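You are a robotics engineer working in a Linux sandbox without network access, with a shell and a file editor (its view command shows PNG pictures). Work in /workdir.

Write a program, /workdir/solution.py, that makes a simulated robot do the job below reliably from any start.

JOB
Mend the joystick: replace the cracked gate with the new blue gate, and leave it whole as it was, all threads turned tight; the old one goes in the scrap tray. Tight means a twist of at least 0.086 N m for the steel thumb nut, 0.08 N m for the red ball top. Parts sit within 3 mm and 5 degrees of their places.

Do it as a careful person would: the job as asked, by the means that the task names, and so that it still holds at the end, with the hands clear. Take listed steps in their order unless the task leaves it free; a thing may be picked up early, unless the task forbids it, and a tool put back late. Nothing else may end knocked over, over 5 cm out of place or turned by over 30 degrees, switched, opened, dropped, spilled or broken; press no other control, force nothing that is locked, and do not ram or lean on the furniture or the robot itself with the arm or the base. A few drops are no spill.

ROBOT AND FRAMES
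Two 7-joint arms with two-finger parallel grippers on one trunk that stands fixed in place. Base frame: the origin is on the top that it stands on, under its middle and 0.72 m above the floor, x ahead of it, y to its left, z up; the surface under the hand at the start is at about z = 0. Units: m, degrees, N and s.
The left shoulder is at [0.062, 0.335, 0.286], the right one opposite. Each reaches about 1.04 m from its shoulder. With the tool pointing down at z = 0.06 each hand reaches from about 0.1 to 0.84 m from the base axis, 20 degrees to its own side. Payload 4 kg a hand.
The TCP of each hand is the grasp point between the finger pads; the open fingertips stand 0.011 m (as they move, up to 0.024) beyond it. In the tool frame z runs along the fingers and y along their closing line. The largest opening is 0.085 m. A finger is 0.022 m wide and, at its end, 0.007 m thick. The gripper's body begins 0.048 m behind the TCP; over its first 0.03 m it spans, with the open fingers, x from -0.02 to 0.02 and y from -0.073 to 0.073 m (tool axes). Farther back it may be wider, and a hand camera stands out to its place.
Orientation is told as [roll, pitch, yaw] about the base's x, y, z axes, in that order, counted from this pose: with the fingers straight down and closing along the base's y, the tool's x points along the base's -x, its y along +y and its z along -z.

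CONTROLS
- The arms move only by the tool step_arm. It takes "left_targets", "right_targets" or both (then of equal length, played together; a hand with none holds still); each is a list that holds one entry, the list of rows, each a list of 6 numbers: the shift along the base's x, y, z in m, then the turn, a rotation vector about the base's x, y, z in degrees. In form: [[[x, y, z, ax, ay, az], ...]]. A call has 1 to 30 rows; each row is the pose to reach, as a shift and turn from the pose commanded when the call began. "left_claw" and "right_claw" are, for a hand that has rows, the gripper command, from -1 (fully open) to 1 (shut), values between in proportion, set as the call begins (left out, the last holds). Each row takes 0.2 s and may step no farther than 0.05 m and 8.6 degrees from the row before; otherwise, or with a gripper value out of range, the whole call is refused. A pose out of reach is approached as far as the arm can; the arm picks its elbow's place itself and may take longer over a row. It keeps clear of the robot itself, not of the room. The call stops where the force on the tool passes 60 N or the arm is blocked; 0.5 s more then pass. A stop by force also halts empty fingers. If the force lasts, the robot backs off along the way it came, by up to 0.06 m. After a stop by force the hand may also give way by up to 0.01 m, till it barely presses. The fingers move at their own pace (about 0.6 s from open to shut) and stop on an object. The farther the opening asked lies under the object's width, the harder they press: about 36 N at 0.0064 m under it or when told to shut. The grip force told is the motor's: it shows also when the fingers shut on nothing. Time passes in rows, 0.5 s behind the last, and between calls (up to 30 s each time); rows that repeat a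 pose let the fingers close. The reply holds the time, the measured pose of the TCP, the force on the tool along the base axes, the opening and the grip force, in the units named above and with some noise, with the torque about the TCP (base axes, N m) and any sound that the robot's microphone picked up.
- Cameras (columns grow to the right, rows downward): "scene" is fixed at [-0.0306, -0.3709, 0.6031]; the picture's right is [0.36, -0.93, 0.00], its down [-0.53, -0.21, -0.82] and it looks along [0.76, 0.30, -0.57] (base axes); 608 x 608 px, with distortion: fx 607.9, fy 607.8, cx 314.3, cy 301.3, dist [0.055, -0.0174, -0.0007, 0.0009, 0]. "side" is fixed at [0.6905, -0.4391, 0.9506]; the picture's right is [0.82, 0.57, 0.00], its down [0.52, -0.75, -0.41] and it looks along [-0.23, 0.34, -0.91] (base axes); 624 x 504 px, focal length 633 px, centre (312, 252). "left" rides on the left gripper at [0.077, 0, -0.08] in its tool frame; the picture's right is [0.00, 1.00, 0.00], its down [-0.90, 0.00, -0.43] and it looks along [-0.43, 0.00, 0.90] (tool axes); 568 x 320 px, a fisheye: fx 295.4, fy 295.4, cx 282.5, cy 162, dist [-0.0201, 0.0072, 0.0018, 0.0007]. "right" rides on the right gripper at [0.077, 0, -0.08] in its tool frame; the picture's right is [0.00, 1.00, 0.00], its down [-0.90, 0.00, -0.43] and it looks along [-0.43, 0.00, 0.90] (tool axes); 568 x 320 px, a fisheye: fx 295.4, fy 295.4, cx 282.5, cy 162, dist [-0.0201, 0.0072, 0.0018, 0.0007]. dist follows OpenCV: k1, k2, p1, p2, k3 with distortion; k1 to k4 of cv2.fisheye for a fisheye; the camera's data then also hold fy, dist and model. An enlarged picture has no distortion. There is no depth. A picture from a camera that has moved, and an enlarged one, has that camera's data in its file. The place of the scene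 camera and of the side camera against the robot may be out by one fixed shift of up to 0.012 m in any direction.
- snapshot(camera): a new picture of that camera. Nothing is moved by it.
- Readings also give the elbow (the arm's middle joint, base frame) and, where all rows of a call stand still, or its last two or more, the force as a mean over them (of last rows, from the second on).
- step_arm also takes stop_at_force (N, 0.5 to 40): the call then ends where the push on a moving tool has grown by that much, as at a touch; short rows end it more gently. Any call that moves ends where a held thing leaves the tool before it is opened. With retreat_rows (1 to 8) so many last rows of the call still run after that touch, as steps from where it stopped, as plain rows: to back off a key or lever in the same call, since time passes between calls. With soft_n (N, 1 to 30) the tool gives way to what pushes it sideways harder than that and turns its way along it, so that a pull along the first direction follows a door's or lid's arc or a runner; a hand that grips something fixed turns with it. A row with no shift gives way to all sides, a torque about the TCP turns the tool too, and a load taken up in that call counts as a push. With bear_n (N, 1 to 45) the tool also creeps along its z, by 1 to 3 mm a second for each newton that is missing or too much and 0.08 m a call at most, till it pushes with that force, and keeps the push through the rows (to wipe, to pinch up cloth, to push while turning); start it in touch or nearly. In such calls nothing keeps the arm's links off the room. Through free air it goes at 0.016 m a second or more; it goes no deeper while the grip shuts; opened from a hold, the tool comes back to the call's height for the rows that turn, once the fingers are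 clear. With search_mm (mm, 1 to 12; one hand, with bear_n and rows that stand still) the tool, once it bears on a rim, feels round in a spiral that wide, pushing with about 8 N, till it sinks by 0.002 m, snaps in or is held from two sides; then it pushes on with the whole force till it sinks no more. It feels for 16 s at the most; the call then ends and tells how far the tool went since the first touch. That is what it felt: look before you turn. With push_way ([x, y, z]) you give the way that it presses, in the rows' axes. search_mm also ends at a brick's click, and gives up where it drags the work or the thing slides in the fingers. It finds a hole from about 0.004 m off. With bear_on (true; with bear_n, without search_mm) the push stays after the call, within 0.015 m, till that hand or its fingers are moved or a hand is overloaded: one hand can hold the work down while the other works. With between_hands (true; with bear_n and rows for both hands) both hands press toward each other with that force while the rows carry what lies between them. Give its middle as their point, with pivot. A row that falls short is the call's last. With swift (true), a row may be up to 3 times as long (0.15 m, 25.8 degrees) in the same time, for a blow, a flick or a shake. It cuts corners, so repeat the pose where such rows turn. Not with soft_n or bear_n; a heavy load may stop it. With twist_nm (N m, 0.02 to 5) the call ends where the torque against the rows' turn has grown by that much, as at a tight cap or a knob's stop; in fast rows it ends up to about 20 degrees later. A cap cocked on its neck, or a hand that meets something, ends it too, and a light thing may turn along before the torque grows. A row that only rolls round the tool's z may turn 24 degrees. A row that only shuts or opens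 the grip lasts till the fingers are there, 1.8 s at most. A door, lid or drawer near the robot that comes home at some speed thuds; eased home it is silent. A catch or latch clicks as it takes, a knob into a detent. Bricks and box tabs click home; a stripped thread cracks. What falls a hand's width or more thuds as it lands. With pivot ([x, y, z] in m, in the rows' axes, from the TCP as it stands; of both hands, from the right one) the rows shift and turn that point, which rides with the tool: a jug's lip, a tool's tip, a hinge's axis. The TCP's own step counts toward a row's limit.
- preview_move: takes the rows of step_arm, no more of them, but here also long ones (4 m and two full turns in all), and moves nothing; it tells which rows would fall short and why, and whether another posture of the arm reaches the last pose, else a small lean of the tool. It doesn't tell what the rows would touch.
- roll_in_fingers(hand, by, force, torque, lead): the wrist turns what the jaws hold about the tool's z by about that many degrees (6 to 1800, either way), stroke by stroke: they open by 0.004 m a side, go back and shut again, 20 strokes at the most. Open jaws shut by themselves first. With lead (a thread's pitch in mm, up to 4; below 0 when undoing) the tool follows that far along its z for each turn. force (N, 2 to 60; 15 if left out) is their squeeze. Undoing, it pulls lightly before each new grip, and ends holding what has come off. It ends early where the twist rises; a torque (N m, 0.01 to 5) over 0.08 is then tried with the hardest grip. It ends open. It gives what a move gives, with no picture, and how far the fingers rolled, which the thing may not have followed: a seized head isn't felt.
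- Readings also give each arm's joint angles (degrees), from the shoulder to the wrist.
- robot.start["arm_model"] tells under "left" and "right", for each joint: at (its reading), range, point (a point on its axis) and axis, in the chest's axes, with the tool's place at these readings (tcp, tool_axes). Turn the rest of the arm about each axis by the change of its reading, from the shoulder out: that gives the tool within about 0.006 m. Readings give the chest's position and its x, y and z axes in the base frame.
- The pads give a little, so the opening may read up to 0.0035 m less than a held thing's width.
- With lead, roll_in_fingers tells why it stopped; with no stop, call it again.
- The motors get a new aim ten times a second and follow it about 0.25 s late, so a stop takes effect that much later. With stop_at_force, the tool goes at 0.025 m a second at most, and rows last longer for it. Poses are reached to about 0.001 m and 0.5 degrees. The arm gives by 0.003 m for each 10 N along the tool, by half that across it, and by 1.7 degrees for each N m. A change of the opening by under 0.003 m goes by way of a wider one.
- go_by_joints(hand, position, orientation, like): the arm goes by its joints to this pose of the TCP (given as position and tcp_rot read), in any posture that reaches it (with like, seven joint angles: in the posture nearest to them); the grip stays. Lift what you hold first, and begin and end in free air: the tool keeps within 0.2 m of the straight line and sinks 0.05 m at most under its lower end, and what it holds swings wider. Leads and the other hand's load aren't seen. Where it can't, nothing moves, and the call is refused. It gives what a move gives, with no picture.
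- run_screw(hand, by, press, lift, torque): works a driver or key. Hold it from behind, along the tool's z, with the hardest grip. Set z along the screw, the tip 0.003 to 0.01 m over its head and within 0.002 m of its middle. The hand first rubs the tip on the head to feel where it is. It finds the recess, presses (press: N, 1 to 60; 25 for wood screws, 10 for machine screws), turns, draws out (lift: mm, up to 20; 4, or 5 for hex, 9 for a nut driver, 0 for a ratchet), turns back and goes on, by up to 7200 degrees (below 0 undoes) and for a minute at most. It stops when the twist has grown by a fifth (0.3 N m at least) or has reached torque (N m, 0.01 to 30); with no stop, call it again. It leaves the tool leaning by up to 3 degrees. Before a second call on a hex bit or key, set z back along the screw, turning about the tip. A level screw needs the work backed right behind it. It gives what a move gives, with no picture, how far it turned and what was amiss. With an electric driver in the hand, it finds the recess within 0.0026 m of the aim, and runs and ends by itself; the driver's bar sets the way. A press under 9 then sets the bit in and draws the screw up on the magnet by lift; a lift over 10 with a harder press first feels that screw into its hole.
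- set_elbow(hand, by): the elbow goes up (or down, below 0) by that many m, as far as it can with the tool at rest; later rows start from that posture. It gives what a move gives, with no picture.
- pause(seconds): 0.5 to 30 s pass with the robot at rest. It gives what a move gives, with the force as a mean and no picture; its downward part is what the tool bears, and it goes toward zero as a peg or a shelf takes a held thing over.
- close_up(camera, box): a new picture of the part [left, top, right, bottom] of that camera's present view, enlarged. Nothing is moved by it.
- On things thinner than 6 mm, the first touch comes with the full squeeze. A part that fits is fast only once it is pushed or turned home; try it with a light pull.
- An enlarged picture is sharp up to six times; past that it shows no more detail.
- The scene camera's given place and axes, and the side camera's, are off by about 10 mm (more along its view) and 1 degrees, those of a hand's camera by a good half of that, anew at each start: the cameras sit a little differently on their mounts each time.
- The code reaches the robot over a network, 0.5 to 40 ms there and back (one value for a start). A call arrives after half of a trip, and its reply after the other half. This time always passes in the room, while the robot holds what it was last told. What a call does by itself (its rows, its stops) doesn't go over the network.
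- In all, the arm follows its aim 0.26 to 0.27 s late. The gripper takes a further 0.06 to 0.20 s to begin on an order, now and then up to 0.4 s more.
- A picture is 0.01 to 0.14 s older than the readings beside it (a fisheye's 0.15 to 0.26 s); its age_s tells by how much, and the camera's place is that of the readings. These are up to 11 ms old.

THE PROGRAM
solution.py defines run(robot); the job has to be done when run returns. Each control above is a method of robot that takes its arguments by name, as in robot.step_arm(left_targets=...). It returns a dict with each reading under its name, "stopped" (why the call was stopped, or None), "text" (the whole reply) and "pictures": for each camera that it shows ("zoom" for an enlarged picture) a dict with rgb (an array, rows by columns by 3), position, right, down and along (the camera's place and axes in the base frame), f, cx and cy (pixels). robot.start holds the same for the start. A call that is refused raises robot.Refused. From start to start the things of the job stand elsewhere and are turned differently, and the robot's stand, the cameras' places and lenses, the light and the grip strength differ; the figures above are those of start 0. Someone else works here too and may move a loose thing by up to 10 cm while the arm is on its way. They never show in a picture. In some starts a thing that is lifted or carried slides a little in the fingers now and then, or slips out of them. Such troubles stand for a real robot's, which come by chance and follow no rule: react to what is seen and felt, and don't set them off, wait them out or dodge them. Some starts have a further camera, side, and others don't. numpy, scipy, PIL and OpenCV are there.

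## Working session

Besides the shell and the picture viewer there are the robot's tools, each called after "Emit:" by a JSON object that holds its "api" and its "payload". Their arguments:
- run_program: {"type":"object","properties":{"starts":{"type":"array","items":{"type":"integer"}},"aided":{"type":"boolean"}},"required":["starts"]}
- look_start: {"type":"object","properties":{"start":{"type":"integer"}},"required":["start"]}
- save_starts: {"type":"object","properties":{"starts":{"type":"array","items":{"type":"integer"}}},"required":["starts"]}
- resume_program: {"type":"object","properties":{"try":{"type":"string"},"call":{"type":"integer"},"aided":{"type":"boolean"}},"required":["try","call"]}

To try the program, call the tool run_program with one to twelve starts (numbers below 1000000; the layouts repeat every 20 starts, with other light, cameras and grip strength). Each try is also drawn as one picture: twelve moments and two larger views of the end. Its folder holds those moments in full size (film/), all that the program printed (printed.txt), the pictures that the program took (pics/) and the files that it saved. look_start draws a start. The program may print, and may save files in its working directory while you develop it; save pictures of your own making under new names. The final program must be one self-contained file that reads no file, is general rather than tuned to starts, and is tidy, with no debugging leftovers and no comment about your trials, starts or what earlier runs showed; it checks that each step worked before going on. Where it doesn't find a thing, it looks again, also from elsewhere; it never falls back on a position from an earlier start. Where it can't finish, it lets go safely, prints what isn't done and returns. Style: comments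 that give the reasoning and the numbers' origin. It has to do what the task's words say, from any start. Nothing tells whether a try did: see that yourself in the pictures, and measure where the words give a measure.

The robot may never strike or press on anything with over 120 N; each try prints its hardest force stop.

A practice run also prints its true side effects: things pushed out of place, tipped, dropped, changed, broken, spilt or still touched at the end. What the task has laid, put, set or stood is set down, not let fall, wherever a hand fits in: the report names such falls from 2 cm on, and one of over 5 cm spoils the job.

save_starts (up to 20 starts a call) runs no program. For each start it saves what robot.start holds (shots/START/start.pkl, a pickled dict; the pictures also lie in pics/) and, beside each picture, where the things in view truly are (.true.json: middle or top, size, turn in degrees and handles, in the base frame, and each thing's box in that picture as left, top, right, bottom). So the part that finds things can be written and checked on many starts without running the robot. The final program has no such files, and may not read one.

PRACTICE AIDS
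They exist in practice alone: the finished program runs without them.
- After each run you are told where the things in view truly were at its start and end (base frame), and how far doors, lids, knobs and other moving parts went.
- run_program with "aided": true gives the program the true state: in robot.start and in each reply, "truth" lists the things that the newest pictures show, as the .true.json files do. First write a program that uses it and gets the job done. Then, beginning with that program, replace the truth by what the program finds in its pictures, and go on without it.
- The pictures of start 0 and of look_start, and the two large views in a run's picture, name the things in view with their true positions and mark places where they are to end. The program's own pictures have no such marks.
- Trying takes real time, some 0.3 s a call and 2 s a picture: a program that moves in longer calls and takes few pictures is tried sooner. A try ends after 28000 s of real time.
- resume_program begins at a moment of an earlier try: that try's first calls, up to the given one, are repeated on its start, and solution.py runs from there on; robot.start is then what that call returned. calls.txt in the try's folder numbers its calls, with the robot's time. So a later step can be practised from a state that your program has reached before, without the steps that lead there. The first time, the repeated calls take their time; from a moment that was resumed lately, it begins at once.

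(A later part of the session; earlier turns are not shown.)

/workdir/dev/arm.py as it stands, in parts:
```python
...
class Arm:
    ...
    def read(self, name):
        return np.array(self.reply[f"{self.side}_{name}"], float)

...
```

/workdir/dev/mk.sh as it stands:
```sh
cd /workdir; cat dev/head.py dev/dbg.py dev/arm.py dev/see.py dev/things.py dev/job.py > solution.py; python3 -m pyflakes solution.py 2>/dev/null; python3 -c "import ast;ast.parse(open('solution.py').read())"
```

```bash
cd /workdir; sed -n 1,420p dev/job.py
```

```text
# --------------------------------------------------------------------------- the job

# The middle and the half sizes of the part of the table that the right hand can work on.
WORK_AREA = np.array([0.62, -0.17]), (0.4, 0.28)

# The camera's place in the case's frame, its yaw against the case and its lean. Opposite yaws
# part the mount's shift from the case's place, and different leans and heights part its turn.
CALIBRATION_VIEWS = [((0.06, 0.06, 0.35), -90, 0), ((0.05, 0, 0.26), -250, 20),
                     ((0.07, -0.04, 0.235), -270, 0), ((0.17, 0, 0.27), -180, 0),
                     ((0.04, 0.11, 0.22), -90, -15), ((0, 0.077, 0.24), -90, 0)]

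TIGHT, TIGHT_ENOUGH = (0.086, 0.08), (0.1, 0.2)


class Job:
    def __init__(self, robot):
        self.robot, self.arm = robot, Arm(robot, "right")
        self.mount, self.case = np.zeros(6), None
        self.board, self.tray = repair_board(), scrap_tray()
        self.ball, self.sleeve, self.cover = ball_top(), dust_sleeve(), gate_cover()
        self.nuts = [thumb_nut("first thumb nut", STUDS[0]), thumb_nut("second thumb nut", STUDS[1])]
        self.old_gate, self.new_gate = gate("cracked gate", yellowness), gate("blue gate", blueness)
        self.new_gate.on_stack = False
        self.parts = [self.ball, self.sleeve, *self.nuts, self.cover, self.old_gate, self.new_gate]
        self.taken_spots = []  # places where something unknown was felt
        # What is held, and how: its origin in the hand's frame, its tilt and its skew.
        self.held, self.grasp = None, None
        self.doubts = []

    # ----------------------------------------------------------------------- getting about

    def rise(self):
        """Straight up to travel height; False if the hand or its load is held back."""
        arm = self.arm
        if arm.aim[2] > TRAVEL_Z - 0.01:
            return True
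        # Over the stack a part is guided until it has left the shaft; elsewhere 2 cm get it free.
        guided = np.linalg.norm(arm.aim[:2] - self.case[:2]) < 0.025
        free = max(arm.aim[2] + 0.02, SHAFT_TOP_Z + 0.03 if guided and self.held else 0)
        return arm.feel_to([*arm.aim[:2], min(free, TRAVEL_Z)], 6) and arm.move([*arm.aim[:2], TRAVEL_Z])

    def travel(self, to, yaw, lean, width=None):
        """At travel height or above, to the place over this one."""
        if not self.rise():
            raise Unfinished("the hand is held back")
        self.arm.move([*to[:2], max(to[2], TRAVEL_Z)], wrist_yaw(yaw, to), lean, width)

    def place_camera(self, eye, yaw, lean):
        self.travel(eye - tool_axes(attitude(yaw, lean)) @ CAMERA_AT, yaw, lean)

    # ----------------------------------------------------------------------- looking

    def look(self, box=None):
        """A picture is up to 0.26 s older than the pose that goes with it, so the hand rests first."""
        self.arm.wait()
        if self.arm.aim[2] > TRAVEL_Z - 0.01:
            self.arm.note_landing()
        if box is None:
            reply = self.robot.snapshot(camera="right")
        else:
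            reply = self.robot.close_up(camera="right", box=box)
        keep(self, reply, box)  #DEV
        return View(reply["pictures"]["right" if box is None else "zoom"], self.mount)

    def surveys(self):
        """Pictures of the whole work area from several places, the first from high over its
        middle. With this lean the camera looks nearly straight down."""
        for eye in [(0.6, -0.12, 0.48), (0.5, -0.22, 0.34), (0.7, -0.22, 0.34), (0.58, -0.05, 0.34)]:
            self.place_camera(np.array(eye), -90, 20)
            yield self.look()

    def calibrate(self):
        """Find the case and the camera's true mount together, from views round the buttons. The
        mount is given to 6 mm or so, and the studs need less than one."""
        self.arm.by_joints(np.array([0.6, -0.17, 0.38]), -90, 20)
        for overview in self.surveys():
            pose = spot_case(overview, *WORK_AREA)
            if pose is None:
                continue
            views = [overview]
            for eye, yaw, lean in CALIBRATION_VIEWS:
                self.place_camera(place(pose, eye), pose[2] + yaw, lean)
                views.append(self.look())
            middle = place(pose, BUTTONS.mean(axis=0))[:2]
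            rough = [(view, spot_case(view, middle, (0.09, 0.09))) for view in views]
            sightings = [(view, see_buttons(view, guess, 0.005)) for view, guess in rough
                         if guess is not None]
            sightings = [(view, pairs) for view, pairs in sightings if len(pairs) >= 3]
            if len(sightings) < 5:
                continue
            pose, mount, _ = adjust(sightings, pose, self.mount, True)
            sightings = [(view, see_buttons(view, pose, 0.001) + see_stack(view, pose))
                         for view, _ in sightings]
            if min(len(pairs) for _, pairs in sightings) < 3:
                continue
            pose, mount, miss = adjust(sightings, pose, mount, True)
            log("CAL", pose, mount, miss, [len(p) for _, p in sightings])  #DEV
            # Marks are found to 0.2 pixels; views that disagree by more saw the case move.
            if miss < 0.4:
                self.case, self.mount = pose, mount
                return
        raise Unfinished("the joystick was not found")

    def check_case(self, lean=0.0, width=None):
        """Go over the shaft and measure the case anew: it stands loose, and is nudged or moved."""
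        search = self.surveys()
        for _ in range(6):
            yaw = self.case[2] - 90
            self.travel(tcp_for_view(place(self.case, up(BUTTON_Z)), yaw, lean), yaw, lean, width)
            view = self.look()
            pairs = see_buttons(view, self.case, 0.004)
            if len(pairs) >= 5:
                pose, _, miss = adjust([(view, pairs)], self.case, self.mount, False)
                log("CASE", np.round(pose * [1000, 1000, 1], 2), len(pairs), round(miss, 2))  #DEV
                if miss < 0.5:
                    self.case = pose
                    return
            pose = spot_case(view, self.case[:2], (0.28, 0.2))
            if pose is None or np.linalg.norm(pose[:2] - self.case[:2]) < 0.002:
                pose = spot_case(next(search, view), *WORK_AREA)
            self.case = self.case if pose is None else pose
        raise Unfinished("the case was not found again")

    def housing(self):
        """The case's outline: 270 by 160 mm, with the shaft 68 mm behind its middle."""
        return Thing("case", (0.27, 0.16, CASE_Z)).lay(place(self.case, [0.068, 0, 0]), self.case[2])

    def floor(self, thing, point):
        """How high a thing rests if its middle is at this point."""
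        if thing is self.board:
            return 0.0
        if isinstance(thing, Part):
            if np.linalg.norm((point - place(self.case, thing.seat))[:2]) < 0.006:
                return thing.drop_height
            x, y = np.abs(local(self.case, point))
            if x < 0.03 and y < 0.054:
                plates = (self.old_gate, self.new_gate, self.cover)
                return WELL_Z + sum(p.size[2] for p in plates if p.on_stack and p is not thing)
            if self.housing().distance(point) < 0:
                return WELL_Z if thing.round and x < 0.055 and y < 0.062 else CASE_Z
            if self.tray.at is not None and self.tray.distance(point) < 0:
                return self.tray.at[2] + TRAY_FLOOR_Z - BOARD_Z
            # Two pairs of rails, 70 mm long, lie across the board's far end.
            x, y = local(self.board.pose, point)
            if not thing.round and abs(x - 0.215) < 0.04 and abs(y) < 0.1:
                return RAIL_Z
        return BOARD_Z if self.board.distance(point) < 0 else 0.0

    def sightings(self, thing, view, around, half, levels):
        """Places where the picture may show it, but for the one where its twin is known to lie."""
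        twins = [nut.at if not nut.on_stack else place(self.case, nut.seat)
                 for nut in self.nuts if thing in self.nuts and nut is not thing]
        found = thing.search(view, around[:2], half, levels, lambda point: self.floor(thing, point))
        log("SEARCH", thing.name, [(round(s, 2), np.round(a * 1000, 1).tolist(), round(y, 1)) for s, a, y in found[:3]])  #DEV
        return [(share, at, yaw) for share, at, yaw in found
                if all(np.linalg.norm((at - twin)[:2]) > 0.012 for twin in twins)]

    def inspect(self, thing, point):
        """Look closely round a point; True if the thing is there, and its place is then noted."""
        for _ in range(2):
            # The leaflet stands behind the board's left edge, so there the camera faces away.
            level = (-270 if local(self.board.pose, point)[1] > 0.1 else -90, 0)
            for yaw, lean in [level] + [(outward_yaw(point), lean) for lean in (15, 30, 45, 60)]:
                tcp = tcp_for_view(point, yaw, lean) + attitude(yaw).apply([0, 0.12 if self.held else 0, 0])
                if within_reach(tcp, yaw, lean):
                    break
            else:
                return False
            self.travel(tcp, yaw, lean)
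            view = self.look(BESIDE_LOAD if self.held else MIDDLE)
            found = self.sightings(thing, view, point, (0.1, 0.1), [self.floor(thing, point)])
            if not found or found[0][0] < 0.7 * thing.needs:
                return False
            share, at, yaw = found[0]
            if share >= thing.needs and np.linalg.norm((at - point)[:2]) < 0.03:
                thing.lay(at, yaw)
                return True
            point = at
        return False

    def locate(self, thing):
        """Find it where it was last; else look over everything, and closely at each likely place."""
        if thing.at is not None and self.inspect(thing, thing.at):
            return
        for view in self.surveys():
            for share, at, _ in self.sightings(thing, view, *WORK_AREA, (0.01, CASE_Z))[:3]:
                if share > 0.6 * thing.needs and self.inspect(thing, at):
                    return
        raise Unfinished(f"the {thing.name} was not found")

    def take_stock(self):
        """Find everything before anything is taken apart."""
        for view in self.surveys():
            found = self.sightings(self.board, view, self.case, (0.45, 0.32), [0.0])
            if found and found[0][0] >= self.board.needs:
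                self.board.lay(*found[0][1:])
                break
        else:
            raise Unfinished("the board was not found")
        for thing in (self.tray, self.new_gate):
            found = self.sightings(thing, view, *WORK_AREA, [0.01])
            if found and found[0][0] >= thing.needs:
                thing.lay(*found[0][1:])
            else:
                self.locate(thing)

    # ----------------------------------------------------------------------- what is held

    def held_pose(self, grasp):
        turn = attitude(0, -grasp[3]) * attitude(90 + grasp[4])
        return self.arm.position + self.arm.rot.apply(grasp[:3]), self.arm.rot * turn

    @property
    def held_at(self):
        return self.held_pose(self.grasp)[0]

    def measure_grasp(self, resting=False):
        """See how the part sits in the fingers; False if it isn't seen as it should be.

        One picture can't tell a shift along the fingers from one across them. While the part
        still rests, its height is known and the picture gives the other; later, gravity can only
        have drawn it down, or a push up."""
        view = self.look(FINGERS)
        if resting:
            way, shifts = attitude(self.arm.yaw).apply([1, 0, 0]), np.arange(-4, 4.1, 0.5)
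            spread = [0.001, 0.0005, 2e-5, 0.1, 0.2]
        else:
            way, shifts = up(1), np.arange(-9, 5.1, 0.5)
            spread = [0.0001, 0.0002, 0.001, 0.3, 0.1]
        nudge = np.array([*self.arm.rot.inv().apply(way), 0, 0]) / 1000
        grasp, share = self.held.fit(view, self.held_pose, [self.grasp + s * nudge for s in shifts],
                                     spread, 0.001)
        log("GRASP", self.held.name, resting, np.round(self.grasp * [1e3, 1e3, 1e3, 1, 1], 2), np.round((grasp - self.grasp) * [1e3, 1e3, 1e3, 1, 1], 2), round(share, 2))  #DEV
        # The fingers hide up to a third of the outline.
        if share >= 0.8 * self.held.needs:
            self.grasp = grasp
            return True
        return False

    def level_attitude(self, yaw):
        """The hand's yaw and lean that hold the part level and turned like this."""
        tilt, skew = self.grasp[3:]
        if self.held.round:
            return yaw - 90, tilt if abs(tilt) > 4 else 0.0
        return yaw - 90 - skew, tilt

    def carry(self, at, yaw):
        """Bring the part over a place; returns the TCP's position for putting it right there."""
        yaw, lean = self.level_attitude(yaw)
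        tcp = at - attitude(yaw, lean).apply(self.grasp[:3])
        self.travel(tcp, yaw, lean)
        return tcp

    def clasp(self, part):
        """Shut the fingers, and check by their opening that the part is squarely between them."""
        self.arm.fingers(0)
        if not -0.003 < self.arm.opening - part.width < 0.0015:
            raise Unfinished(f"the fingers did not close on the {part.name}")
        self.held, self.arm.load = part, part.width

    def grip(self, part, yaw, lean):
        """Come down on the part where it is noted, with 5 mm of room at each finger, and hold it."""
        arm = self.arm
        tcp = tcp_for_tips(part.at + up(part.hold), yaw, lean, part.width)
        self.travel(tcp, yaw, lean, part.width + 0.01)
        if arm.feel_to(tcp):
            arm.note_landing()
            if arm.position[2] - tcp[2] > 0.0008:
                arm.feel_to(arm.aim + up(0.002))
                arm.feel_to(tcp)
        elif arm.position[2] - tcp[2] > 0.002:
            raise Unfinished(f"the fingers met something over the {part.name}")
        else:
            arm.move(arm.aim + up(0.0015))  # the tips swing down as they shut
        self.clasp(part)
        x, _, z = arm.rot.inv().apply(part.at - arm.position)
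        self.grasp = np.array([x, 0, z, lean, 0])

    def release(self):
        """Open by 4 mm a side, which still leaves the fingers room in the tray."""
        part, self.held = self.held, None
        if part:
            part.lay(self.held_at, self.arm.yaw + 90)
        self.arm.fingers(min(self.arm.opening + 0.009, FULL_OPENING))

    # ----------------------------------------------------------------------- laying things down

    def room(self, part, spots, yaw, more=()):
        """For each spot, the gap that the hand keeps from all else when it holds the part there."""
        others = [self.housing(), self.tray, *self.taken_spots, *more]
        others += [other for other in self.parts if other is not part and not other.on_stack]
        across, along = finger_room(part) / 2
        outline = np.mgrid[-across:across:11j, -along:along:11j, 0:1].reshape(3, -1).T
        points = spots[:, None] + attitude(yaw).apply(outline)
        gaps = [other.distance(points).min(axis=1) for other in others
                if other.at[2] + other.size[2] > spots[0, 2] + 0.002]
        # The camera hangs as low as the shaft's top, and must keep off that and off the leaflet.
        camera = spots + attitude(yaw).apply([0, CAMERA_AT[0], 0])
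        gaps += [np.linalg.norm(camera[:, :2] - self.case[:2], axis=1) - 0.03,
                 0.18 - local(self.board.pose, camera)[1]]
        return np.min(gaps, axis=0)

    def choose_spot(self, part, more=()):
        """A level, free place for the part: on the board, else on the table before it. The far
        end is left alone, since the hand swings there to fetch the blue gate."""
        plan = grid((-0.14, 0), (0.24, 0.15), BOARD_Z, 0.005).reshape(-1, 3)
        spots, options = place(self.board.pose, plan), []
        for turn in (0, 180) if part.round else (0, 180, 90, 270):
            yaw = self.board.yaw + turn
            half = part.size[1::-1] / 2 if turn % 180 else part.size[:2] / 2
            margin = (self.board.size[:2] / 2 - half - np.abs(plan[:, :2])).min(axis=1)
            on_table = (plan[:, 0] + half[0] < -0.31) & (np.abs(plan[:, 1] + 0.04) < 0.05)
            gap = self.room(part, spots, yaw, more)
            gap = np.where(on_table, np.minimum(gap, 0.004), np.minimum(gap, margin + (0 if part.round else 0.005)))
            gap[~(on_table | (margin > 0)) | ~within_reach(spots + up(TRAVEL_Z), 0, 0)] = -1
            # Gaps over 2 cm are all as good; then short ways and little turning decide.
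            score = (np.minimum(gap, 0.02) - 0.01 * np.linalg.norm(spots[:, :2] - self.case[:2], axis=1)
                     - 0.001 * (turn > 0))
            best = score.argmax()
            options.append((score[best], gap[best], spots[best] - up(BOARD_Z * on_table[best]), yaw))
        _, gap, spot, yaw = max(options, key=lambda option: option[0])
        log("SPOT", part.name, round(gap * 1000, 1), np.round(local(self.board.pose, spot), 3), yaw - self.board.yaw)  #DEV
        if gap < 0.002:
            raise Unfinished(f"there is no free place for the {part.name}")
        return spot, yaw

    def set_down(self, spot, yaw):
        """Lower the part until it touches, and let go. It may hang some millimetres low in the
        fingers; a touch that comes earlier than that is on something else."""
        tcp = self.carry(spot, yaw)
        if not self.arm.feel_to(tcp + up(0.009)):
            raise Unfinished("something is in the way")
        if self.arm.feel_to(tcp - up(0.009), force=3, step=0.002):
            raise Unfinished("there is nothing to stand it on")
        part = self.held
        log("PUT", part.name, np.round(self.held_at * 1000, 1))  #DEV
        self.release()
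        part.at[2] = spot[2]

    def park(self, part):
        more = []
        if self.cover.on_stack:
            # The cover comes last and needs the most room, so its place is kept free.
            more = [Thing("kept", (*finger_room(self.cover), 0.01)).lay(*self.choose_spot(self.cover))]
        spot, yaw = self.choose_spot(part, more)
        try:
            self.set_down(spot, yaw)
        except Unfinished:
            if self.arm.load:
                self.taken_spots.append(Thing("unknown", (*finger_room(part), 0.05)).lay(spot, yaw))
            raise

    def scrap(self, part):
        self.locate(self.tray)
        spot = self.tray.at + up(TRAY_FLOOR_Z - BOARD_Z)
        # The tray fits the gate either way round; the camera goes on the side with more room.
        yaw = min(self.tray.yaw, self.tray.yaw + 180, key=lambda yaw: max(
            0.15, local(self.board.pose, spot + attitude(yaw).apply([0, CAMERA_AT[0], 0]))[1]))
        self.set_down(spot, yaw)
        self.check_scrapped()

    def check_scrapped(self):
        self.locate(self.tray)
        self.locate(self.old_gate)
        if self.tray.distance(self.old_gate.at) > -0.025:
            raise Unfinished("the cracked gate is not in the tray")

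    # ----------------------------------------------------------------------- picking things up

    def ways_to_grip(self, part):
        """The hand's yaw and lean for each reachable grip, the best first. Beyond its upright
        reach the hand leans outwards, and then by enough to keep its body off the case."""
        ways = []
        for turn in range(0, 360, 30 if part.round else 180):
            yaw = part.yaw + turn - 90
            tips = part.at + up(part.hold)
            leans = [lean for lean in (0, *range(25, 51))
                     if all(within_reach(tcp_for_tips(tips, yaw, lean, part.width) * [1, 1, 0] + up(z), yaw, lean)
                            for z in (tips[2] + 0.02, TRAVEL_Z))]
            if leans:
                room = min(self.room(part, part.at[None], yaw + 90)[0], 0.01)
                ways.append((room - 0.001 * leans[0] - 1e-6 * abs(wrap(yaw + 90)), yaw, leans[0]))
        return [way[1:] for way in sorted(ways, reverse=True)]

    def swivel(self, part):
        """Turn a far plate towards the shoulder, since a leaning hand only grips it lengthwise.

        Squeezing it askew would wedge it. So the fingers stay open and straddle it like a
        spanner, 38 degrees askew: the most at which they still pass its 54 mm with 3 mm to spare."""
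        arm = self.arm
        askew = wrap(part.yaw - 90 - outward_yaw(part.at) - 20, 180) + 20
        yaw = outward_yaw(part.at) + askew - np.sign(askew) * 38
        # Turned further than this it would drop between its rails.
        turn = -np.sign(askew) * np.clip(abs(askew) - 25, 10, 45)

        def tcp(share, lean, width):
            # The fingers' corners dip 5 mm down its sides. It is also drawn 8 mm off the case.
            behind = attitude(yaw + share * turn).apply([0.003, 0, 0])
            away = attitude(self.case[2]).apply([0.008 * share, 0, 0])
            return tcp_for_tips(part.at + behind + away + up(0.005), yaw + share * turn, lean, width)

        leans = [lean for lean in range(30, 56) if within_reach(tcp(0, lean, FULL_OPENING), yaw, lean)]
        if not leans:
            raise Unfinished(f"the {part.name} is out of reach")
        lean = leans[0]
        log("SWIVEL", askew, yaw, turn, lean)  #DEV
        self.travel(tcp(0, lean, FULL_OPENING), yaw, lean, FULL_OPENING)
        if not arm.feel_to(tcp(0, lean, FULL_OPENING)):
            raise Unfinished(f"the fingers met something over the {part.name}")
        arm.move(tcp(0, lean, 0.077), width=0.077, rest=1, stop_at_force=10)
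        for share in (1 / 3, 2 / 3, 1):
            if not arm.move(tcp(share, lean, 0.077), yaw + share * turn, lean, step=0.0008, stop_at_force=10):
                break
        arm.fingers(FULL_OPENING)

    def take(self, part):
        """Get the part into the hand, from the stack or from wherever it lies."""
        log("== take", part.name)  #DEV
        if not part.on_stack:
            self.locate(part)
```

```bash
cd /workdir; sed -n '421,$p' dev/job.py; cat dev/t9.py dev/off.py
```

```text
            part.on_stack = np.linalg.norm((part.at - place(self.case, part.seat))[:2]) < 0.004
        if part.on_stack:
            self.check_case(width=part.width + 0.01)
            part.lay(place(self.case, part.seat), self.case[2])
            if part.pitch:
                self.unscrew(part)
            else:
                self.grip(part, part.yaw - 90, 0)
                self.measure_grasp(resting=True)
        else:
            for _ in range(2):
                if not part.round and not self.ways_to_grip(part):
                    self.swivel(part)
                    self.locate(part)
            if not self.ways_to_grip(part):
                raise Unfinished(f"the {part.name} is out of reach")
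            self.grip(part, *self.ways_to_grip(part)[0])
            self.measure_grasp(resting=True)
        part.on_stack = False
        if not self.rise():
            raise Unfinished(f"the {part.name} does not come free")

    # ----------------------------------------------------------------------- threads

    def stroke_ends(self, part):
        """The yaws between which the wrist can turn there: the clockwise end first."""
        middle = outward_yaw(place(self.case, part.seat))
        return middle - 160, middle + 160

    def regrip(self, part, turns_out, yaw):
        """Let go of a part that is so many turns off its seat, turn back, and hold it again."""
        at = place(self.case, part.seat) + up(part.pitch * np.clip(turns_out, 0, THREAD_TURNS))
        self.held = None
        self.arm.move(at + up(part.hold + tip_length(part.width)), width=part.width + 0.009, rest=2)
        self.arm.note_landing()
        self.arm.roll(self.arm.yaw - yaw)
        self.clasp(part)
        self.grasp[:3] = 0, 0, at[2] - self.arm.position[2]

    def is_held_by_thread(self):
        """A light pull; the arm gives 1.2 mm before it feels 4 N."""
        return not self.arm.feel_to(self.arm.aim + up(0.006), step=0.001)

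    def unscrew(self, part):
        begin, end = self.stroke_ends(part)
        self.travel(part.at, self.arm.yaw, 0)
        self.arm.roll(self.arm.yaw - begin)
        self.grip(part, self.arm.yaw, 0)
        turns = 0.0
        for _ in range(THREAD_TURNS + 5):
            turns -= self.arm.roll(self.arm.yaw - end) / 360
            if not self.is_held_by_thread() and self.arm.feel_to(self.arm.aim + up(0.012), 6):
                log("UNSCREWED", round(turns, 2))  #DEV
                self.grasp[2] += part.pitch * 0.5
                return
            self.regrip(part, turns, begin)
        raise Unfinished(f"the {part.name} does not come off its thread")

    def twist(self):
        """The twist on the fingers against tightening. One reading has 0.025 N m of noise."""
        readings = []
        for _ in range(8):
            self.arm.wait()
            readings.append(self.arm.read("ft_torque")[2])
        log("TWIST", round(self.arm.yaw, 1), round(np.mean(readings), 3))  #DEV
        return np.mean(readings)

    def tighten(self, part):
        """Turn on in small steps, and return the highest twist that the part withstood.

        The ball runs up against a hard stop, so it is turned by single degrees to 0.2 N m. The
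        nut is different: the pads cam over its corners, one every 45 degrees, at little more than
        the twist asked for. So it can't be overtightened, and each corner takes it a bit further."""
        if part is self.ball:
            steps, goal = [1.0] * 30, 0.2
        else:
            self.arm.roll(200)
            steps, goal = [3.0] * 32, 0.1
        best = 0.0
        for step in steps:
            self.arm.roll(step)
            if self.arm.read("ft_torque")[2] > 0.75 * goal:
                best = max(best, self.twist())
                if best >= goal:
                    break
        return best

    def screw_home(self, part):
        arm = self.arm
        end, begin = self.stroke_ends(part)
        turns = arm.roll(arm.yaw - end, bear_n=3, twist_nm=0.07) / 360
        if not self.is_held_by_thread():
            raise Unfinished(f"the {part.name} did not catch its thread")
        part.on_stack, twists = True, []
        for _ in range(THREAD_TURNS + 6):
            self.regrip(part, THREAD_TURNS - turns, begin)
            # A fast stroke ends 20 degrees late, which is too late for the ball's hard stop.
            pace = 8 if part is self.ball and turns > THREAD_TURNS - 2 else 23
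            turns += arm.roll(arm.yaw - end, pace, twist_nm=0.07) / 360
            if arm.reply["stopped"]:
                self.regrip(part, THREAD_TURNS - turns, begin)
                twists.append(self.tighten(part))
                log("TIGHT", part.name, round(turns, 2), twists)  #DEV
                if twists[-1] >= TIGHT_ENOUGH[part is self.ball] or len(twists) == 4:
                    break
        if not (self.measure_grasp() and abs(self.held_at[2] - part.seat[2]) < 0.002):
            raise Unfinished(f"the {part.name} did not run down to its seat")
        log("HOME", part.name, np.round(self.held_at * 1000, 1))  #DEV
        if max(twists, default=0) < TIGHT[part is self.ball]:
            self.doubts.append(f"the {part.name} was not felt to be tight")

    # ----------------------------------------------------------------------- putting together

    def settle(self, goal, yaw):
        """Bring the part within 0.35 mm of the line through the goal, and within 0.3 degrees.

        Each move lands with a scatter of its own, but the readings are exact and a creep keeps
        the line. So the hand bobs by 2 mm until a landing is good."""
        arm = self.arm
        yaw, lean = self.level_attitude(yaw)
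        for attempt in range(16):
            askew = not self.held.round and abs(wrap(arm.read("tcp_rot")[2] - yaw)) > 0.3
            if not askew and np.linalg.norm((self.held_at - goal)[:2]) < 0.00035:
                break
            tcp = goal - arm.rot.apply(self.grasp[:3]) + up(0.002 * (attempt % 2 == 0))
            arm.move(tcp, *((wrist_yaw(yaw, tcp), lean) if askew else ()), rest=2)
            arm.note_landing()
        log("SETTLED", attempt, np.round((self.held_at - goal) * 1000, 2))  #DEV

    def slide_on(self, part):
        """Creep down with 3 N until the part is as low as it goes. Where it sticks on a tip or a
        shoulder, feel round in a spiral of 2 mm, lightly enough to leave the case standing."""
        arm, spirals = self.arm, 0
        press = dict(bear_n=3, push_way=[0, 0, -1])
        while True:
            before = self.held_at[2]
            # With 3 N it creeps about 1 mm a row.
            arm.play(np.zeros((int(np.clip((before - part.drop_height) * 1000 + 3, 5, 30)), 6)), **press)
            log("CREEP", round(self.held_at[2] * 1000, 1))  #DEV
            if self.held_at[2] < part.drop_height + 0.001:
                return
            if before - self.held_at[2] > 0.001:
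                continue
            # It may be home after all, having slid down in the fingers.
            if self.measure_grasp() and self.held_at[2] < part.drop_height + 0.0012:
                return
            if spirals == 3:
                raise Unfinished(f"the {part.name} does not slide on")
            spirals += 1
            steps = np.arange(1, 29)
            path = 0.0022 * np.minimum(steps / 22, 1) * np.exp(1j * (0.7 * steps + 2 * spirals))
            arm.play([[p.real, p.imag, 0, 0, 0, 0] for p in (*path, 0j, 0j)], **press)

    def fit(self, part):
        """Put the held part in its place on the stack, and screw it tight if it has a thread."""
        log("== fit", part.name)  #DEV
        lean = self.level_attitude(0)[1]
        if part.pitch and lean:
            raise Unfinished(f"the {part.name} is not held upright")
        self.check_case(lean)
        if not self.measure_grasp():
            raise Unfinished(f"the {part.name} sits askew in the fingers")
        goal = place(self.case, [*part.seat[:2], part.entry + 0.006])
        if not self.arm.feel_to(self.carry(goal, self.case[2])):
            raise Unfinished(f"the {part.name} met something over its place")
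        self.arm.note_landing()
        self.settle(goal, self.case[2])
        self.slide_on(part)
        # Only round its studs or its shaft can a part be this low and still in line.
        if np.linalg.norm((self.held_at - goal)[:2]) > 0.003 or self.held_at[2] < part.seat[2] - 0.004:
            raise Unfinished(f"the {part.name} went beside its place")
        if part.pitch:
            self.screw_home(part)
        self.release()
        part.on_stack = True

    # ----------------------------------------------------------------------- the whole of it

    def get_clear(self):
        """After a failed step, go up: with the part if it comes freely, else without it."""
        try:
            if self.held and self.arm.load and self.rise():
                return
        except Unfinished:
            pass
        self.release()
        self.rise()

    def bring(self, part, deliver):
        """Take a part and deliver it. After a failure, start afresh from wherever it then is."""
        for attempts_left in range(4, -1, -1):
            try:
                if self.held is not part:
                    self.take(part)
                return deliver(part)
            except Unfinished as trouble:
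                log("!! TROUBLE", part.name, trouble)  #DEV
                print("trouble", round(self.arm.reply["t"]), part.name, trouble)  #DEV
                if not attempts_left:
                    raise
                self.get_clear()
                if self.held and deliver == self.fit:
                    # Set down and gripped anew, it sits squarely again.
                    self.bring(part, self.park)

    def mend(self, done):
        self.calibrate()
        self.take_stock()
        steps = [(part, self.park) for part in (self.ball, self.sleeve, *self.nuts, self.cover)]
        steps += [(self.old_gate, self.scrap)]
        # Last down is first up, so no part lies in the way of the fingers for another.
        steps += [(part, self.fit) for part in
                  (self.new_gate, self.cover, *self.nuts[::-1], self.sleeve, self.ball)]
        for part, deliver in steps:
            self.bring(part, deliver)
            done.append(part)

    def withdraw(self):
        """Set down whatever is still held, and leave the hand high over the work."""
        self.get_clear()
        if self.held:
            self.bring(self.held, self.park)
        next(self.surveys())


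def run(robot):
    job, done = Job(robot), []
    try:
        # The left hand starts over the leaflet, where the right one's wrist would meet it.
        left = Arm(robot, "left")
        left.move([*left.aim[:2], 0.4])
        left.move([0.36, 0.3, 0.42])
        job.mend(done)
    except (Unfinished, robot.Refused) as trouble:
        print("Not finished:", trouble)
    job.withdraw()
    print(len(done), job.doubts)
exec(open('dev/off.py').read())
sys.path.insert(0,'.'); from truth import truth
class R: start=pickle.load(open('shots/0/start.pkl','rb'))
def log(*a):
    if a[0]=='SPOT': last[:]=a
last=[]
for s in range(20):
    T=truth(s); j=Job(R); k=T['joystick case']; j.case=np.array([*place([*k['centre'][:2],k['yaw']],[-0.068,0,0])[:2],k['yaw']])
    g=T['blue gate']; j.new_gate.lay([*g['centre'][:2],0.015],g['yaw']); j.board.lay(place([*g['centre'][:2],g['yaw']],[-0.215,-0.06,0]),g['yaw'])
    t=T['scrap tray']; j.tray.lay([*t['centre'][:2],0.007],t['yaw']); out=f'{s:2d}'; t0=time.time()
    def sd(spot,yaw): j.held.lay(spot,yaw); j.held=None
    j.set_down=sd
    for p in (j.ball,j.sleeve,*j.nuts,j.cover,j.new_gate):
        p.on_stack=False; j.held=p
        try: j.park(p); out+=f' | {last[2]:4.1f} {last[3][0]*1000:4.0f} {last[3][1]*1000:4.0f} {last[4]:3.0f} w{wrap(j.ways_to_grip(p)[0][0]+90-j.board.yaw):.0f}'
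        except Unfinished as e: out+=' | none'
    print(out,'%.1fs'%(time.time()-t0))
import pickle,glob,sys,time
for _f in ('head','arm','see','things','job'): exec(open(f'/workdir/dev/{_f}.py').read())
def load(f):
    f=f[:-4] if f.endswith(('.png','.pkl')) else f
    p=pickle.load(open(f+'.pkl','rb')); p['rgb']=cv2.imread(f+'.png')[...,::-1].copy(); p['name']=f; return p
def TT(p,n): return [t for t in p['truth'] if t['name']==n]
np.set_printoptions(suppress=True,linewidth=200)
def log(*a): pass
```

```bash
cd /workdir; python3 - <<'E'
import re
s=open('dev/job.py').read()
s=s.replace("""        others += [other for other in self.parts if other is not part and not other.on_stack]
""","""        others += [other for other in self.parts if other not in (part, self.held) and not other.on_stack]
""")
open('dev/job.py','w').write(s)
E
python3 dev/t9.py
```

```text
 0 | 20.3 -170  -70   0 w0 | 21.7   50  -80   0 w0 | 20.3 -240  -70   0 w0 | 20.0 -225 -120   0 w0 | 21.0  -55 -105  90 w-90 |  4.0 -340    5   0 w0 12.2s
 1 | 21.0  -25 -105   0 w0 | 20.7   45  -95   0 w0 | 11.7 -130  125 180 w-180 | 10.0  -85 -100   0 w0 | 20.7 -180 -100  90 w-90 |  4.0 -340    5   0 w0 8.3s
 2 | 20.9 -115 -110   0 w0 | 19.0  -45 -115   0 w0 | 20.0   25 -120   0 w0 | 15.0  -20  125 180 w-180 | 17.5 -230 -105  90 w-90 |  4.0 -340    5   0 w0 7.3s
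 3 | 20.3  -95   80   0 w0 | 20.0  -25   85 180 w0 | 22.1   45   95 180 w30 | 10.0  -70  130 180 w150 | 21.0 -210 -105  90 w-90 |  4.0 -340  -40   0 w0 6.5s
 4 | 20.8  -90 -110   0 w0 | 19.0  -20 -115   0 w0 | 20.0   50 -120   0 w0 | 15.0    5  125 180 w-180 | 21.0 -215 -105  90 w90 |  4.0 -340    5   0 w0 6.5s
 5 | 20.4  -70  -85   0 w0 | 22.0    0  -85   0 w0 | 22.0   70  -90   0 w0 | 10.0   40 -130   0 w0 | 20.0 -195 -105 270 w-90 |  4.0 -340    5   0 w0 6.4s
 6 | 20.2  -65  -85   0 w0 | 21.5    5  -80   0 w0 | 22.0   75  -80   0 w0 | 15.0   60 -125   0 w0 | 21.0 -220 -105  90 w-90 |  4.0 -340    5   0 w0 6.5s
 7 | 20.7  -35  110 180 w150 | 21.1   35   95 180 w-30 | 20.0 -105  120 180 w-90 | 17.1  100   85   0 w0 | 21.0 -215 -105  90 w-90 |  4.0 -340  -15   0 w0 6.5s
 8 | 21.5 -190  -75   0 w0 | 22.3   30  -75   0 w0 | 20.4  100  -70   0 w0 | 20.5 -260  -75   0 w0 | 21.0  -75 -105  90 w90 |  4.0 -340    5   0 w0 6.5s
 9 | 20.0  -85  -95   0 w0 | 22.8  -15  -95   0 w0 | 22.0   55  -95   0 w0 |  9.8  100 -130   0 w30 | 21.0 -210 -105  90 w90 |  4.0 -340    5   0 w0 6.4s
10 | 20.3  -80   80   0 w0 | 20.7  -10   90 180 w0 | 22.0   60  105 180 w-60 | 12.2 -130  125 180 w-60 | 21.0 -190 -105  90 w-90 |  4.0 -340  -45   0 w0 6.5s
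11 | 20.1   10 -110   0 w0 | 20.7   80 -105   0 w0 | 20.0  -60 -120   0 w0 | 15.0  -80  125 180 w-180 | 20.6 -190 -105  90 w-90 |  4.0 -340    5   0 w0 6.9s
12 | 20.3  -90   95 180 w30 | 19.0  -20  115 180 w-60 | 19.6   90 -120   0 w0 | 10.0   30 -130   0 w0 | 21.0 -190 -105  90 w-90 |  4.0 -340  -30   0 w0 6.8s
13 | 17.5  -30 -115   0 w0 | 19.0   40 -115   0 w0 | 20.0 -100 -120   0 w0 | 18.1 -125  120 180 w-180 | 20.3 -215 -105  90 w-90 |  4.0 -340    0   0 w0 6.8s
14 | 20.6 -160   65   0 w0 | 22.0 -230   65   0 w0 | 22.8  -70  100 180 w-30 | 19.9 -270  120 180 w-60 | 20.2 -180  -30   0 w0 |  8.0 -270  -30   0 w0 7.8s
15 | 20.9  -60  105 180 w-150 | 20.6   10  110 180 w-90 | 17.1   75  120 180 w-90 | 15.0   90 -125   0 w0 | 20.4 -180 -105  90 w-90 |  4.0 -340  -20   0 w0 7.1s
16 | 17.5 -105  115 180 w-180 | 17.1  -40  115 180 w-180 | 19.3   65 -120   0 w0 | 19.6   30  120 180 w-180 | 20.9 -225 -100  90 w-90 |  4.0 -340   -5   0 w0 7.2s
17 | 20.4  -75  100 180 w30 | 19.0   -5  115 180 w-60 | 16.1   95 -120   0 w0 | 15.0   60  125 180 w-150 | 21.5 -180 -100  90 w-90 |  4.0 -340  -25   0 w0 7.5s
18 | 20.4  -25  105 180 w150 | 20.3   50   90 180 w0 | 20.4  -95  115 180 w150 | 10.0  -90 -130   0 w0 | 21.0 -215 -105  90 w-90 |  4.0 -340  -20   0 w0 6.4s
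19 | 20.3  -50 -110   0 w0 | 22.8   20 -105   0 w0 | 22.0   90 -100   0 w0 | 11.9 -130  125 180 w-180 | 20.4 -200 -105  90 w-90 |  4.0 -340    5   0 w0 6.6s
```

```bash
cd /workdir; sh dev/mk.sh; wc -l solution.py
```

```text
1322 solution.py
```

Emit:
{"api": "run_program", "payload": {"starts": [100,102,109,114], "aided": true}}

```text
start 100: the program ran to its end; ended at 1496 s after 862 calls; force stops 0; side effects: none; picture: runs/014_start100/film.png
truly, at the start (base frame, m): joystick case middle [0.663, -0.158, 0.05], turned 1.0 degrees; blue gate middle [0.864, -0.127, 0.02], turned 5.0 degrees; clear gate cover middle [0.595, -0.16, 0.05], turned 1.0 degrees; white dust sleeve middle [0.595, -0.16, 0.067], turned 1.0 degrees; steel thumb nut middle [0.595, -0.2, 0.059], turned 1.0 degrees; steel thumb nut middle [0.594, -0.12, 0.059], turned 1.0 degrees; red ball top middle [0.595, -0.16, 0.099], turned 1.0 degrees; cracked gate middle [0.595, -0.16, 0.042], turned 1.0 degrees; scrap top [0.427, -0.185, 0.011], turned 5.0 degrees; leaflet middle [0.57, 0.162, 0.133], turned -13.0 degrees; scrap tray middle [0.427, -0.185, 0.02], turned 5.0 degrees; orange t-shirt middle [0.181, 0.008, 0.028]
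truly, at the end (base frame, m): joystick case middle [0.664, -0.158, 0.05], turned 1.0 degrees; blue gate middle [0.597, -0.159, 0.042], turned 1.0 degrees; clear gate cover middle [0.597, -0.159, 0.05], turned -179.0 degrees; white dust sleeve middle [0.596, -0.159, 0.067], turned 27.0 degrees; steel thumb nut middle [0.597, -0.199, 0.059], turned -26.0 degrees; steel thumb nut middle [0.596, -0.119, 0.059], turned -20.0 degrees; red ball top middle [0.596, -0.159, 0.099], turned -2.0 degrees; cracked gate middle [0.429, -0.185, 0.016], turned 5.0 degrees; scrap top [0.429, -0.185, 0.011], turned 5.0 degrees; joystick repair board middle [0.656, -0.206, 0.008], turned 5.0 degrees; scrap tray middle [0.429, -0.185, 0.02], turned 5.0 degrees; leaflet middle [0.57, 0.162, 0.133], turned -13.0 degrees
trouble 597 cracked gate the scrap tray was not found
12 []

start 102: the program ran to its end; ended at 1380 s after 737 calls; force stops 0; side effects: none; picture: runs/014_start102/film.png
truly, at the start (base frame, m): joystick case middle [0.677, -0.193, 0.05], turned -2.0 degrees; blue gate middle [0.911, -0.137, 0.02], turned 1.0 degrees; clear gate cover middle [0.609, -0.191, 0.05], turned -2.0 degrees; white dust sleeve middle [0.609, -0.191, 0.067], turned -2.0 degrees; steel thumb nut middle [0.608, -0.231, 0.059], turned -2.0 degrees; steel thumb nut middle [0.611, -0.151, 0.059], turned -2.0 degrees; red ball top middle [0.609, -0.191, 0.099], turned -2.0 degrees; cracked gate middle [0.609, -0.191, 0.042], turned -2.0 degrees; scrap top [0.471, -0.164, 0.011], turned 1.0 degrees; leaflet middle [0.691, 0.152, 0.133], turned 15.0 degrees; scrap tray middle [0.471, -0.164, 0.02], turned 1.0 degrees; joystick repair board middle [0.697, -0.2, 0.008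], turned 1.0 degrees; orange t-shirt middle [0.231, 0.008, 0.028]
truly, at the end (base frame, m): joystick case middle [0.678, -0.194, 0.05], turned -2.0 degrees; blue gate middle [0.61, -0.191, 0.042], turned -2.0 degrees; clear gate cover middle [0.61, -0.192, 0.05], turned 178.0 degrees; white dust sleeve middle [0.61, -0.191, 0.067], turned -1.0 degrees; steel thumb nut middle [0.608, -0.231, 0.059], turned -29.0 degrees; steel thumb nut middle [0.611, -0.151, 0.059], turned -28.0 degrees; red ball top middle [0.61, -0.191, 0.099], turned -8.0 degrees; cracked gate middle [0.472, -0.165, 0.016], turned 1.0 degrees; scrap top [0.472, -0.165, 0.011], turned 1.0 degrees; scrap tray middle [0.472, -0.165, 0.02], turned 1.0 degrees; joystick repair board middle [0.698, -0.201, 0.008], turned 1.0 degrees; leaflet middle [0.691, 0.152, 0.133], turned 15.0 degrees
trouble 318 first thumb nut it slipped out of the fingers
12 []

start 109: the program ran to its end; ended at 1796 s after 1187 calls; force stops 0; side effects: none; picture: runs/014_start109/film.png
truly, at the start (base frame, m): joystick case middle [0.651, -0.169, 0.05], turned -1.0 degrees; blue gate middle [0.867, -0.142, 0.02], turned -1.0 degrees; clear gate cover middle [0.583, -0.169, 0.05], turned -1.0 degrees; white dust sleeve middle [0.583, -0.169, 0.067], turned -1.0 degrees; steel thumb nut middle [0.583, -0.209, 0.059], turned -1.0 degrees; steel thumb nut middle [0.584, -0.129, 0.059], turned -1.0 degrees; red ball top middle [0.583, -0.169, 0.099], turned -1.0 degrees; cracked gate middle [0.583, -0.169, 0.042], turned -1.0 degrees; scrap top [0.427, -0.157, 0.011], turned -1.0 degrees; scrap tray middle [0.427, -0.157, 0.02], turned -1.0 degrees; orange t-shirt middle [0.181, 0.008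, 0.028]; leaflet middle [0.653, 0.179, 0.133], turned -2.0 degrees; joystick repair board middle [0.651, -0.199, 0.008], turned -1.0 degrees
truly, at the end (base frame, m): joystick case middle [0.653, -0.17, 0.05], turned -1.0 degrees; blue gate middle [0.585, -0.168, 0.042], turned -1.0 degrees; clear gate cover middle [0.586, -0.168, 0.05], turned -1.0 degrees; white dust sleeve middle [0.586, -0.169, 0.067], turned -2.0 degrees; steel thumb nut middle [0.585, -0.208, 0.059], turned -28.0 degrees; steel thumb nut middle [0.586, -0.128, 0.059], turned -28.0 degrees; red ball top middle [0.585, -0.168, 0.099], turned -10.0 degrees; cracked gate middle [0.429, -0.156, 0.016], turned -1.0 degrees; scrap top [0.429, -0.157, 0.011], turned -1.0 degrees; joystick repair board middle [0.653, -0.2, 0.008], turned -1.0 degrees; scrap tray middle [0.429, -0.157, 0.02], turned -1.0 degrees
trouble 570 cracked gate the scrap tray was not found
12 []

start 114: the program ran to its end; ended at 539 s after 239 calls; force stops 0; side effects: none; picture: runs/014_start114/film.png
truly, at the start (base frame, m): joystick case middle [0.667, -0.212, 0.05], turned 0.0 degrees; blue gate middle [0.845, -0.107, 0.02], turned 4.0 degrees; clear gate cover middle [0.599, -0.212, 0.05], turned 0.0 degrees; white dust sleeve middle [0.599, -0.212, 0.067], turned 0.0 degrees; steel thumb nut middle [0.6, -0.252, 0.059], turned 0.0 degrees; steel thumb nut middle [0.599, -0.172, 0.059], turned 0.0 degrees; red ball top middle [0.599, -0.212, 0.099], turned 0.0 degrees; cracked gate middle [0.599, -0.212, 0.042], turned 0.0 degrees; scrap top [0.664, -0.009, 0.01], turned 118.0 degrees; leaflet middle [0.669, 0.181, 0.133], turned 0.0 degrees; scrap tray middle [0.664, -0.008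, 0.018], turned 118.0 degrees; orange t-shirt middle [0.181, 0.008, 0.028]
truly, at the end (base frame, m): joystick case middle [0.667, -0.212, 0.05], turned 0.0 degrees; blue gate middle [0.845, -0.107, 0.02], turned 4.0 degrees; clear gate cover middle [0.497, -0.218, 0.01], turned 2.0 degrees; white dust sleeve middle [0.4, -0.131, 0.021], turned 3.0 degrees; steel thumb nut middle [0.558, -0.091, 0.013], turned -160.0 degrees; steel thumb nut middle [0.407, -0.075, 0.013], turned -158.0 degrees; red ball top middle [0.47, -0.127, 0.023], turned -8.0 degrees; cracked gate middle [0.599, -0.213, 0.042], turned 1.0 degrees; scrap top [0.664, -0.009, 0.01], turned 118.0 degrees; joystick repair board middle [0.634, -0.181, 0.008], turned 4.0 degrees; scrap tray middle [0.664, -0.008, 0.018], turned 118.0 degrees
trouble 486 gate cover it slipped out of the fingers
trouble 495 gate cover the fingers met something over the gate cover
trouble 507 gate cover the fingers met something over the gate cover
trouble 519 gate cover the fingers met something over the gate cover
trouble 531 gate cover the fingers met something over the gate cover
Not finished: the fingers met something over the gate cover
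4 []
```

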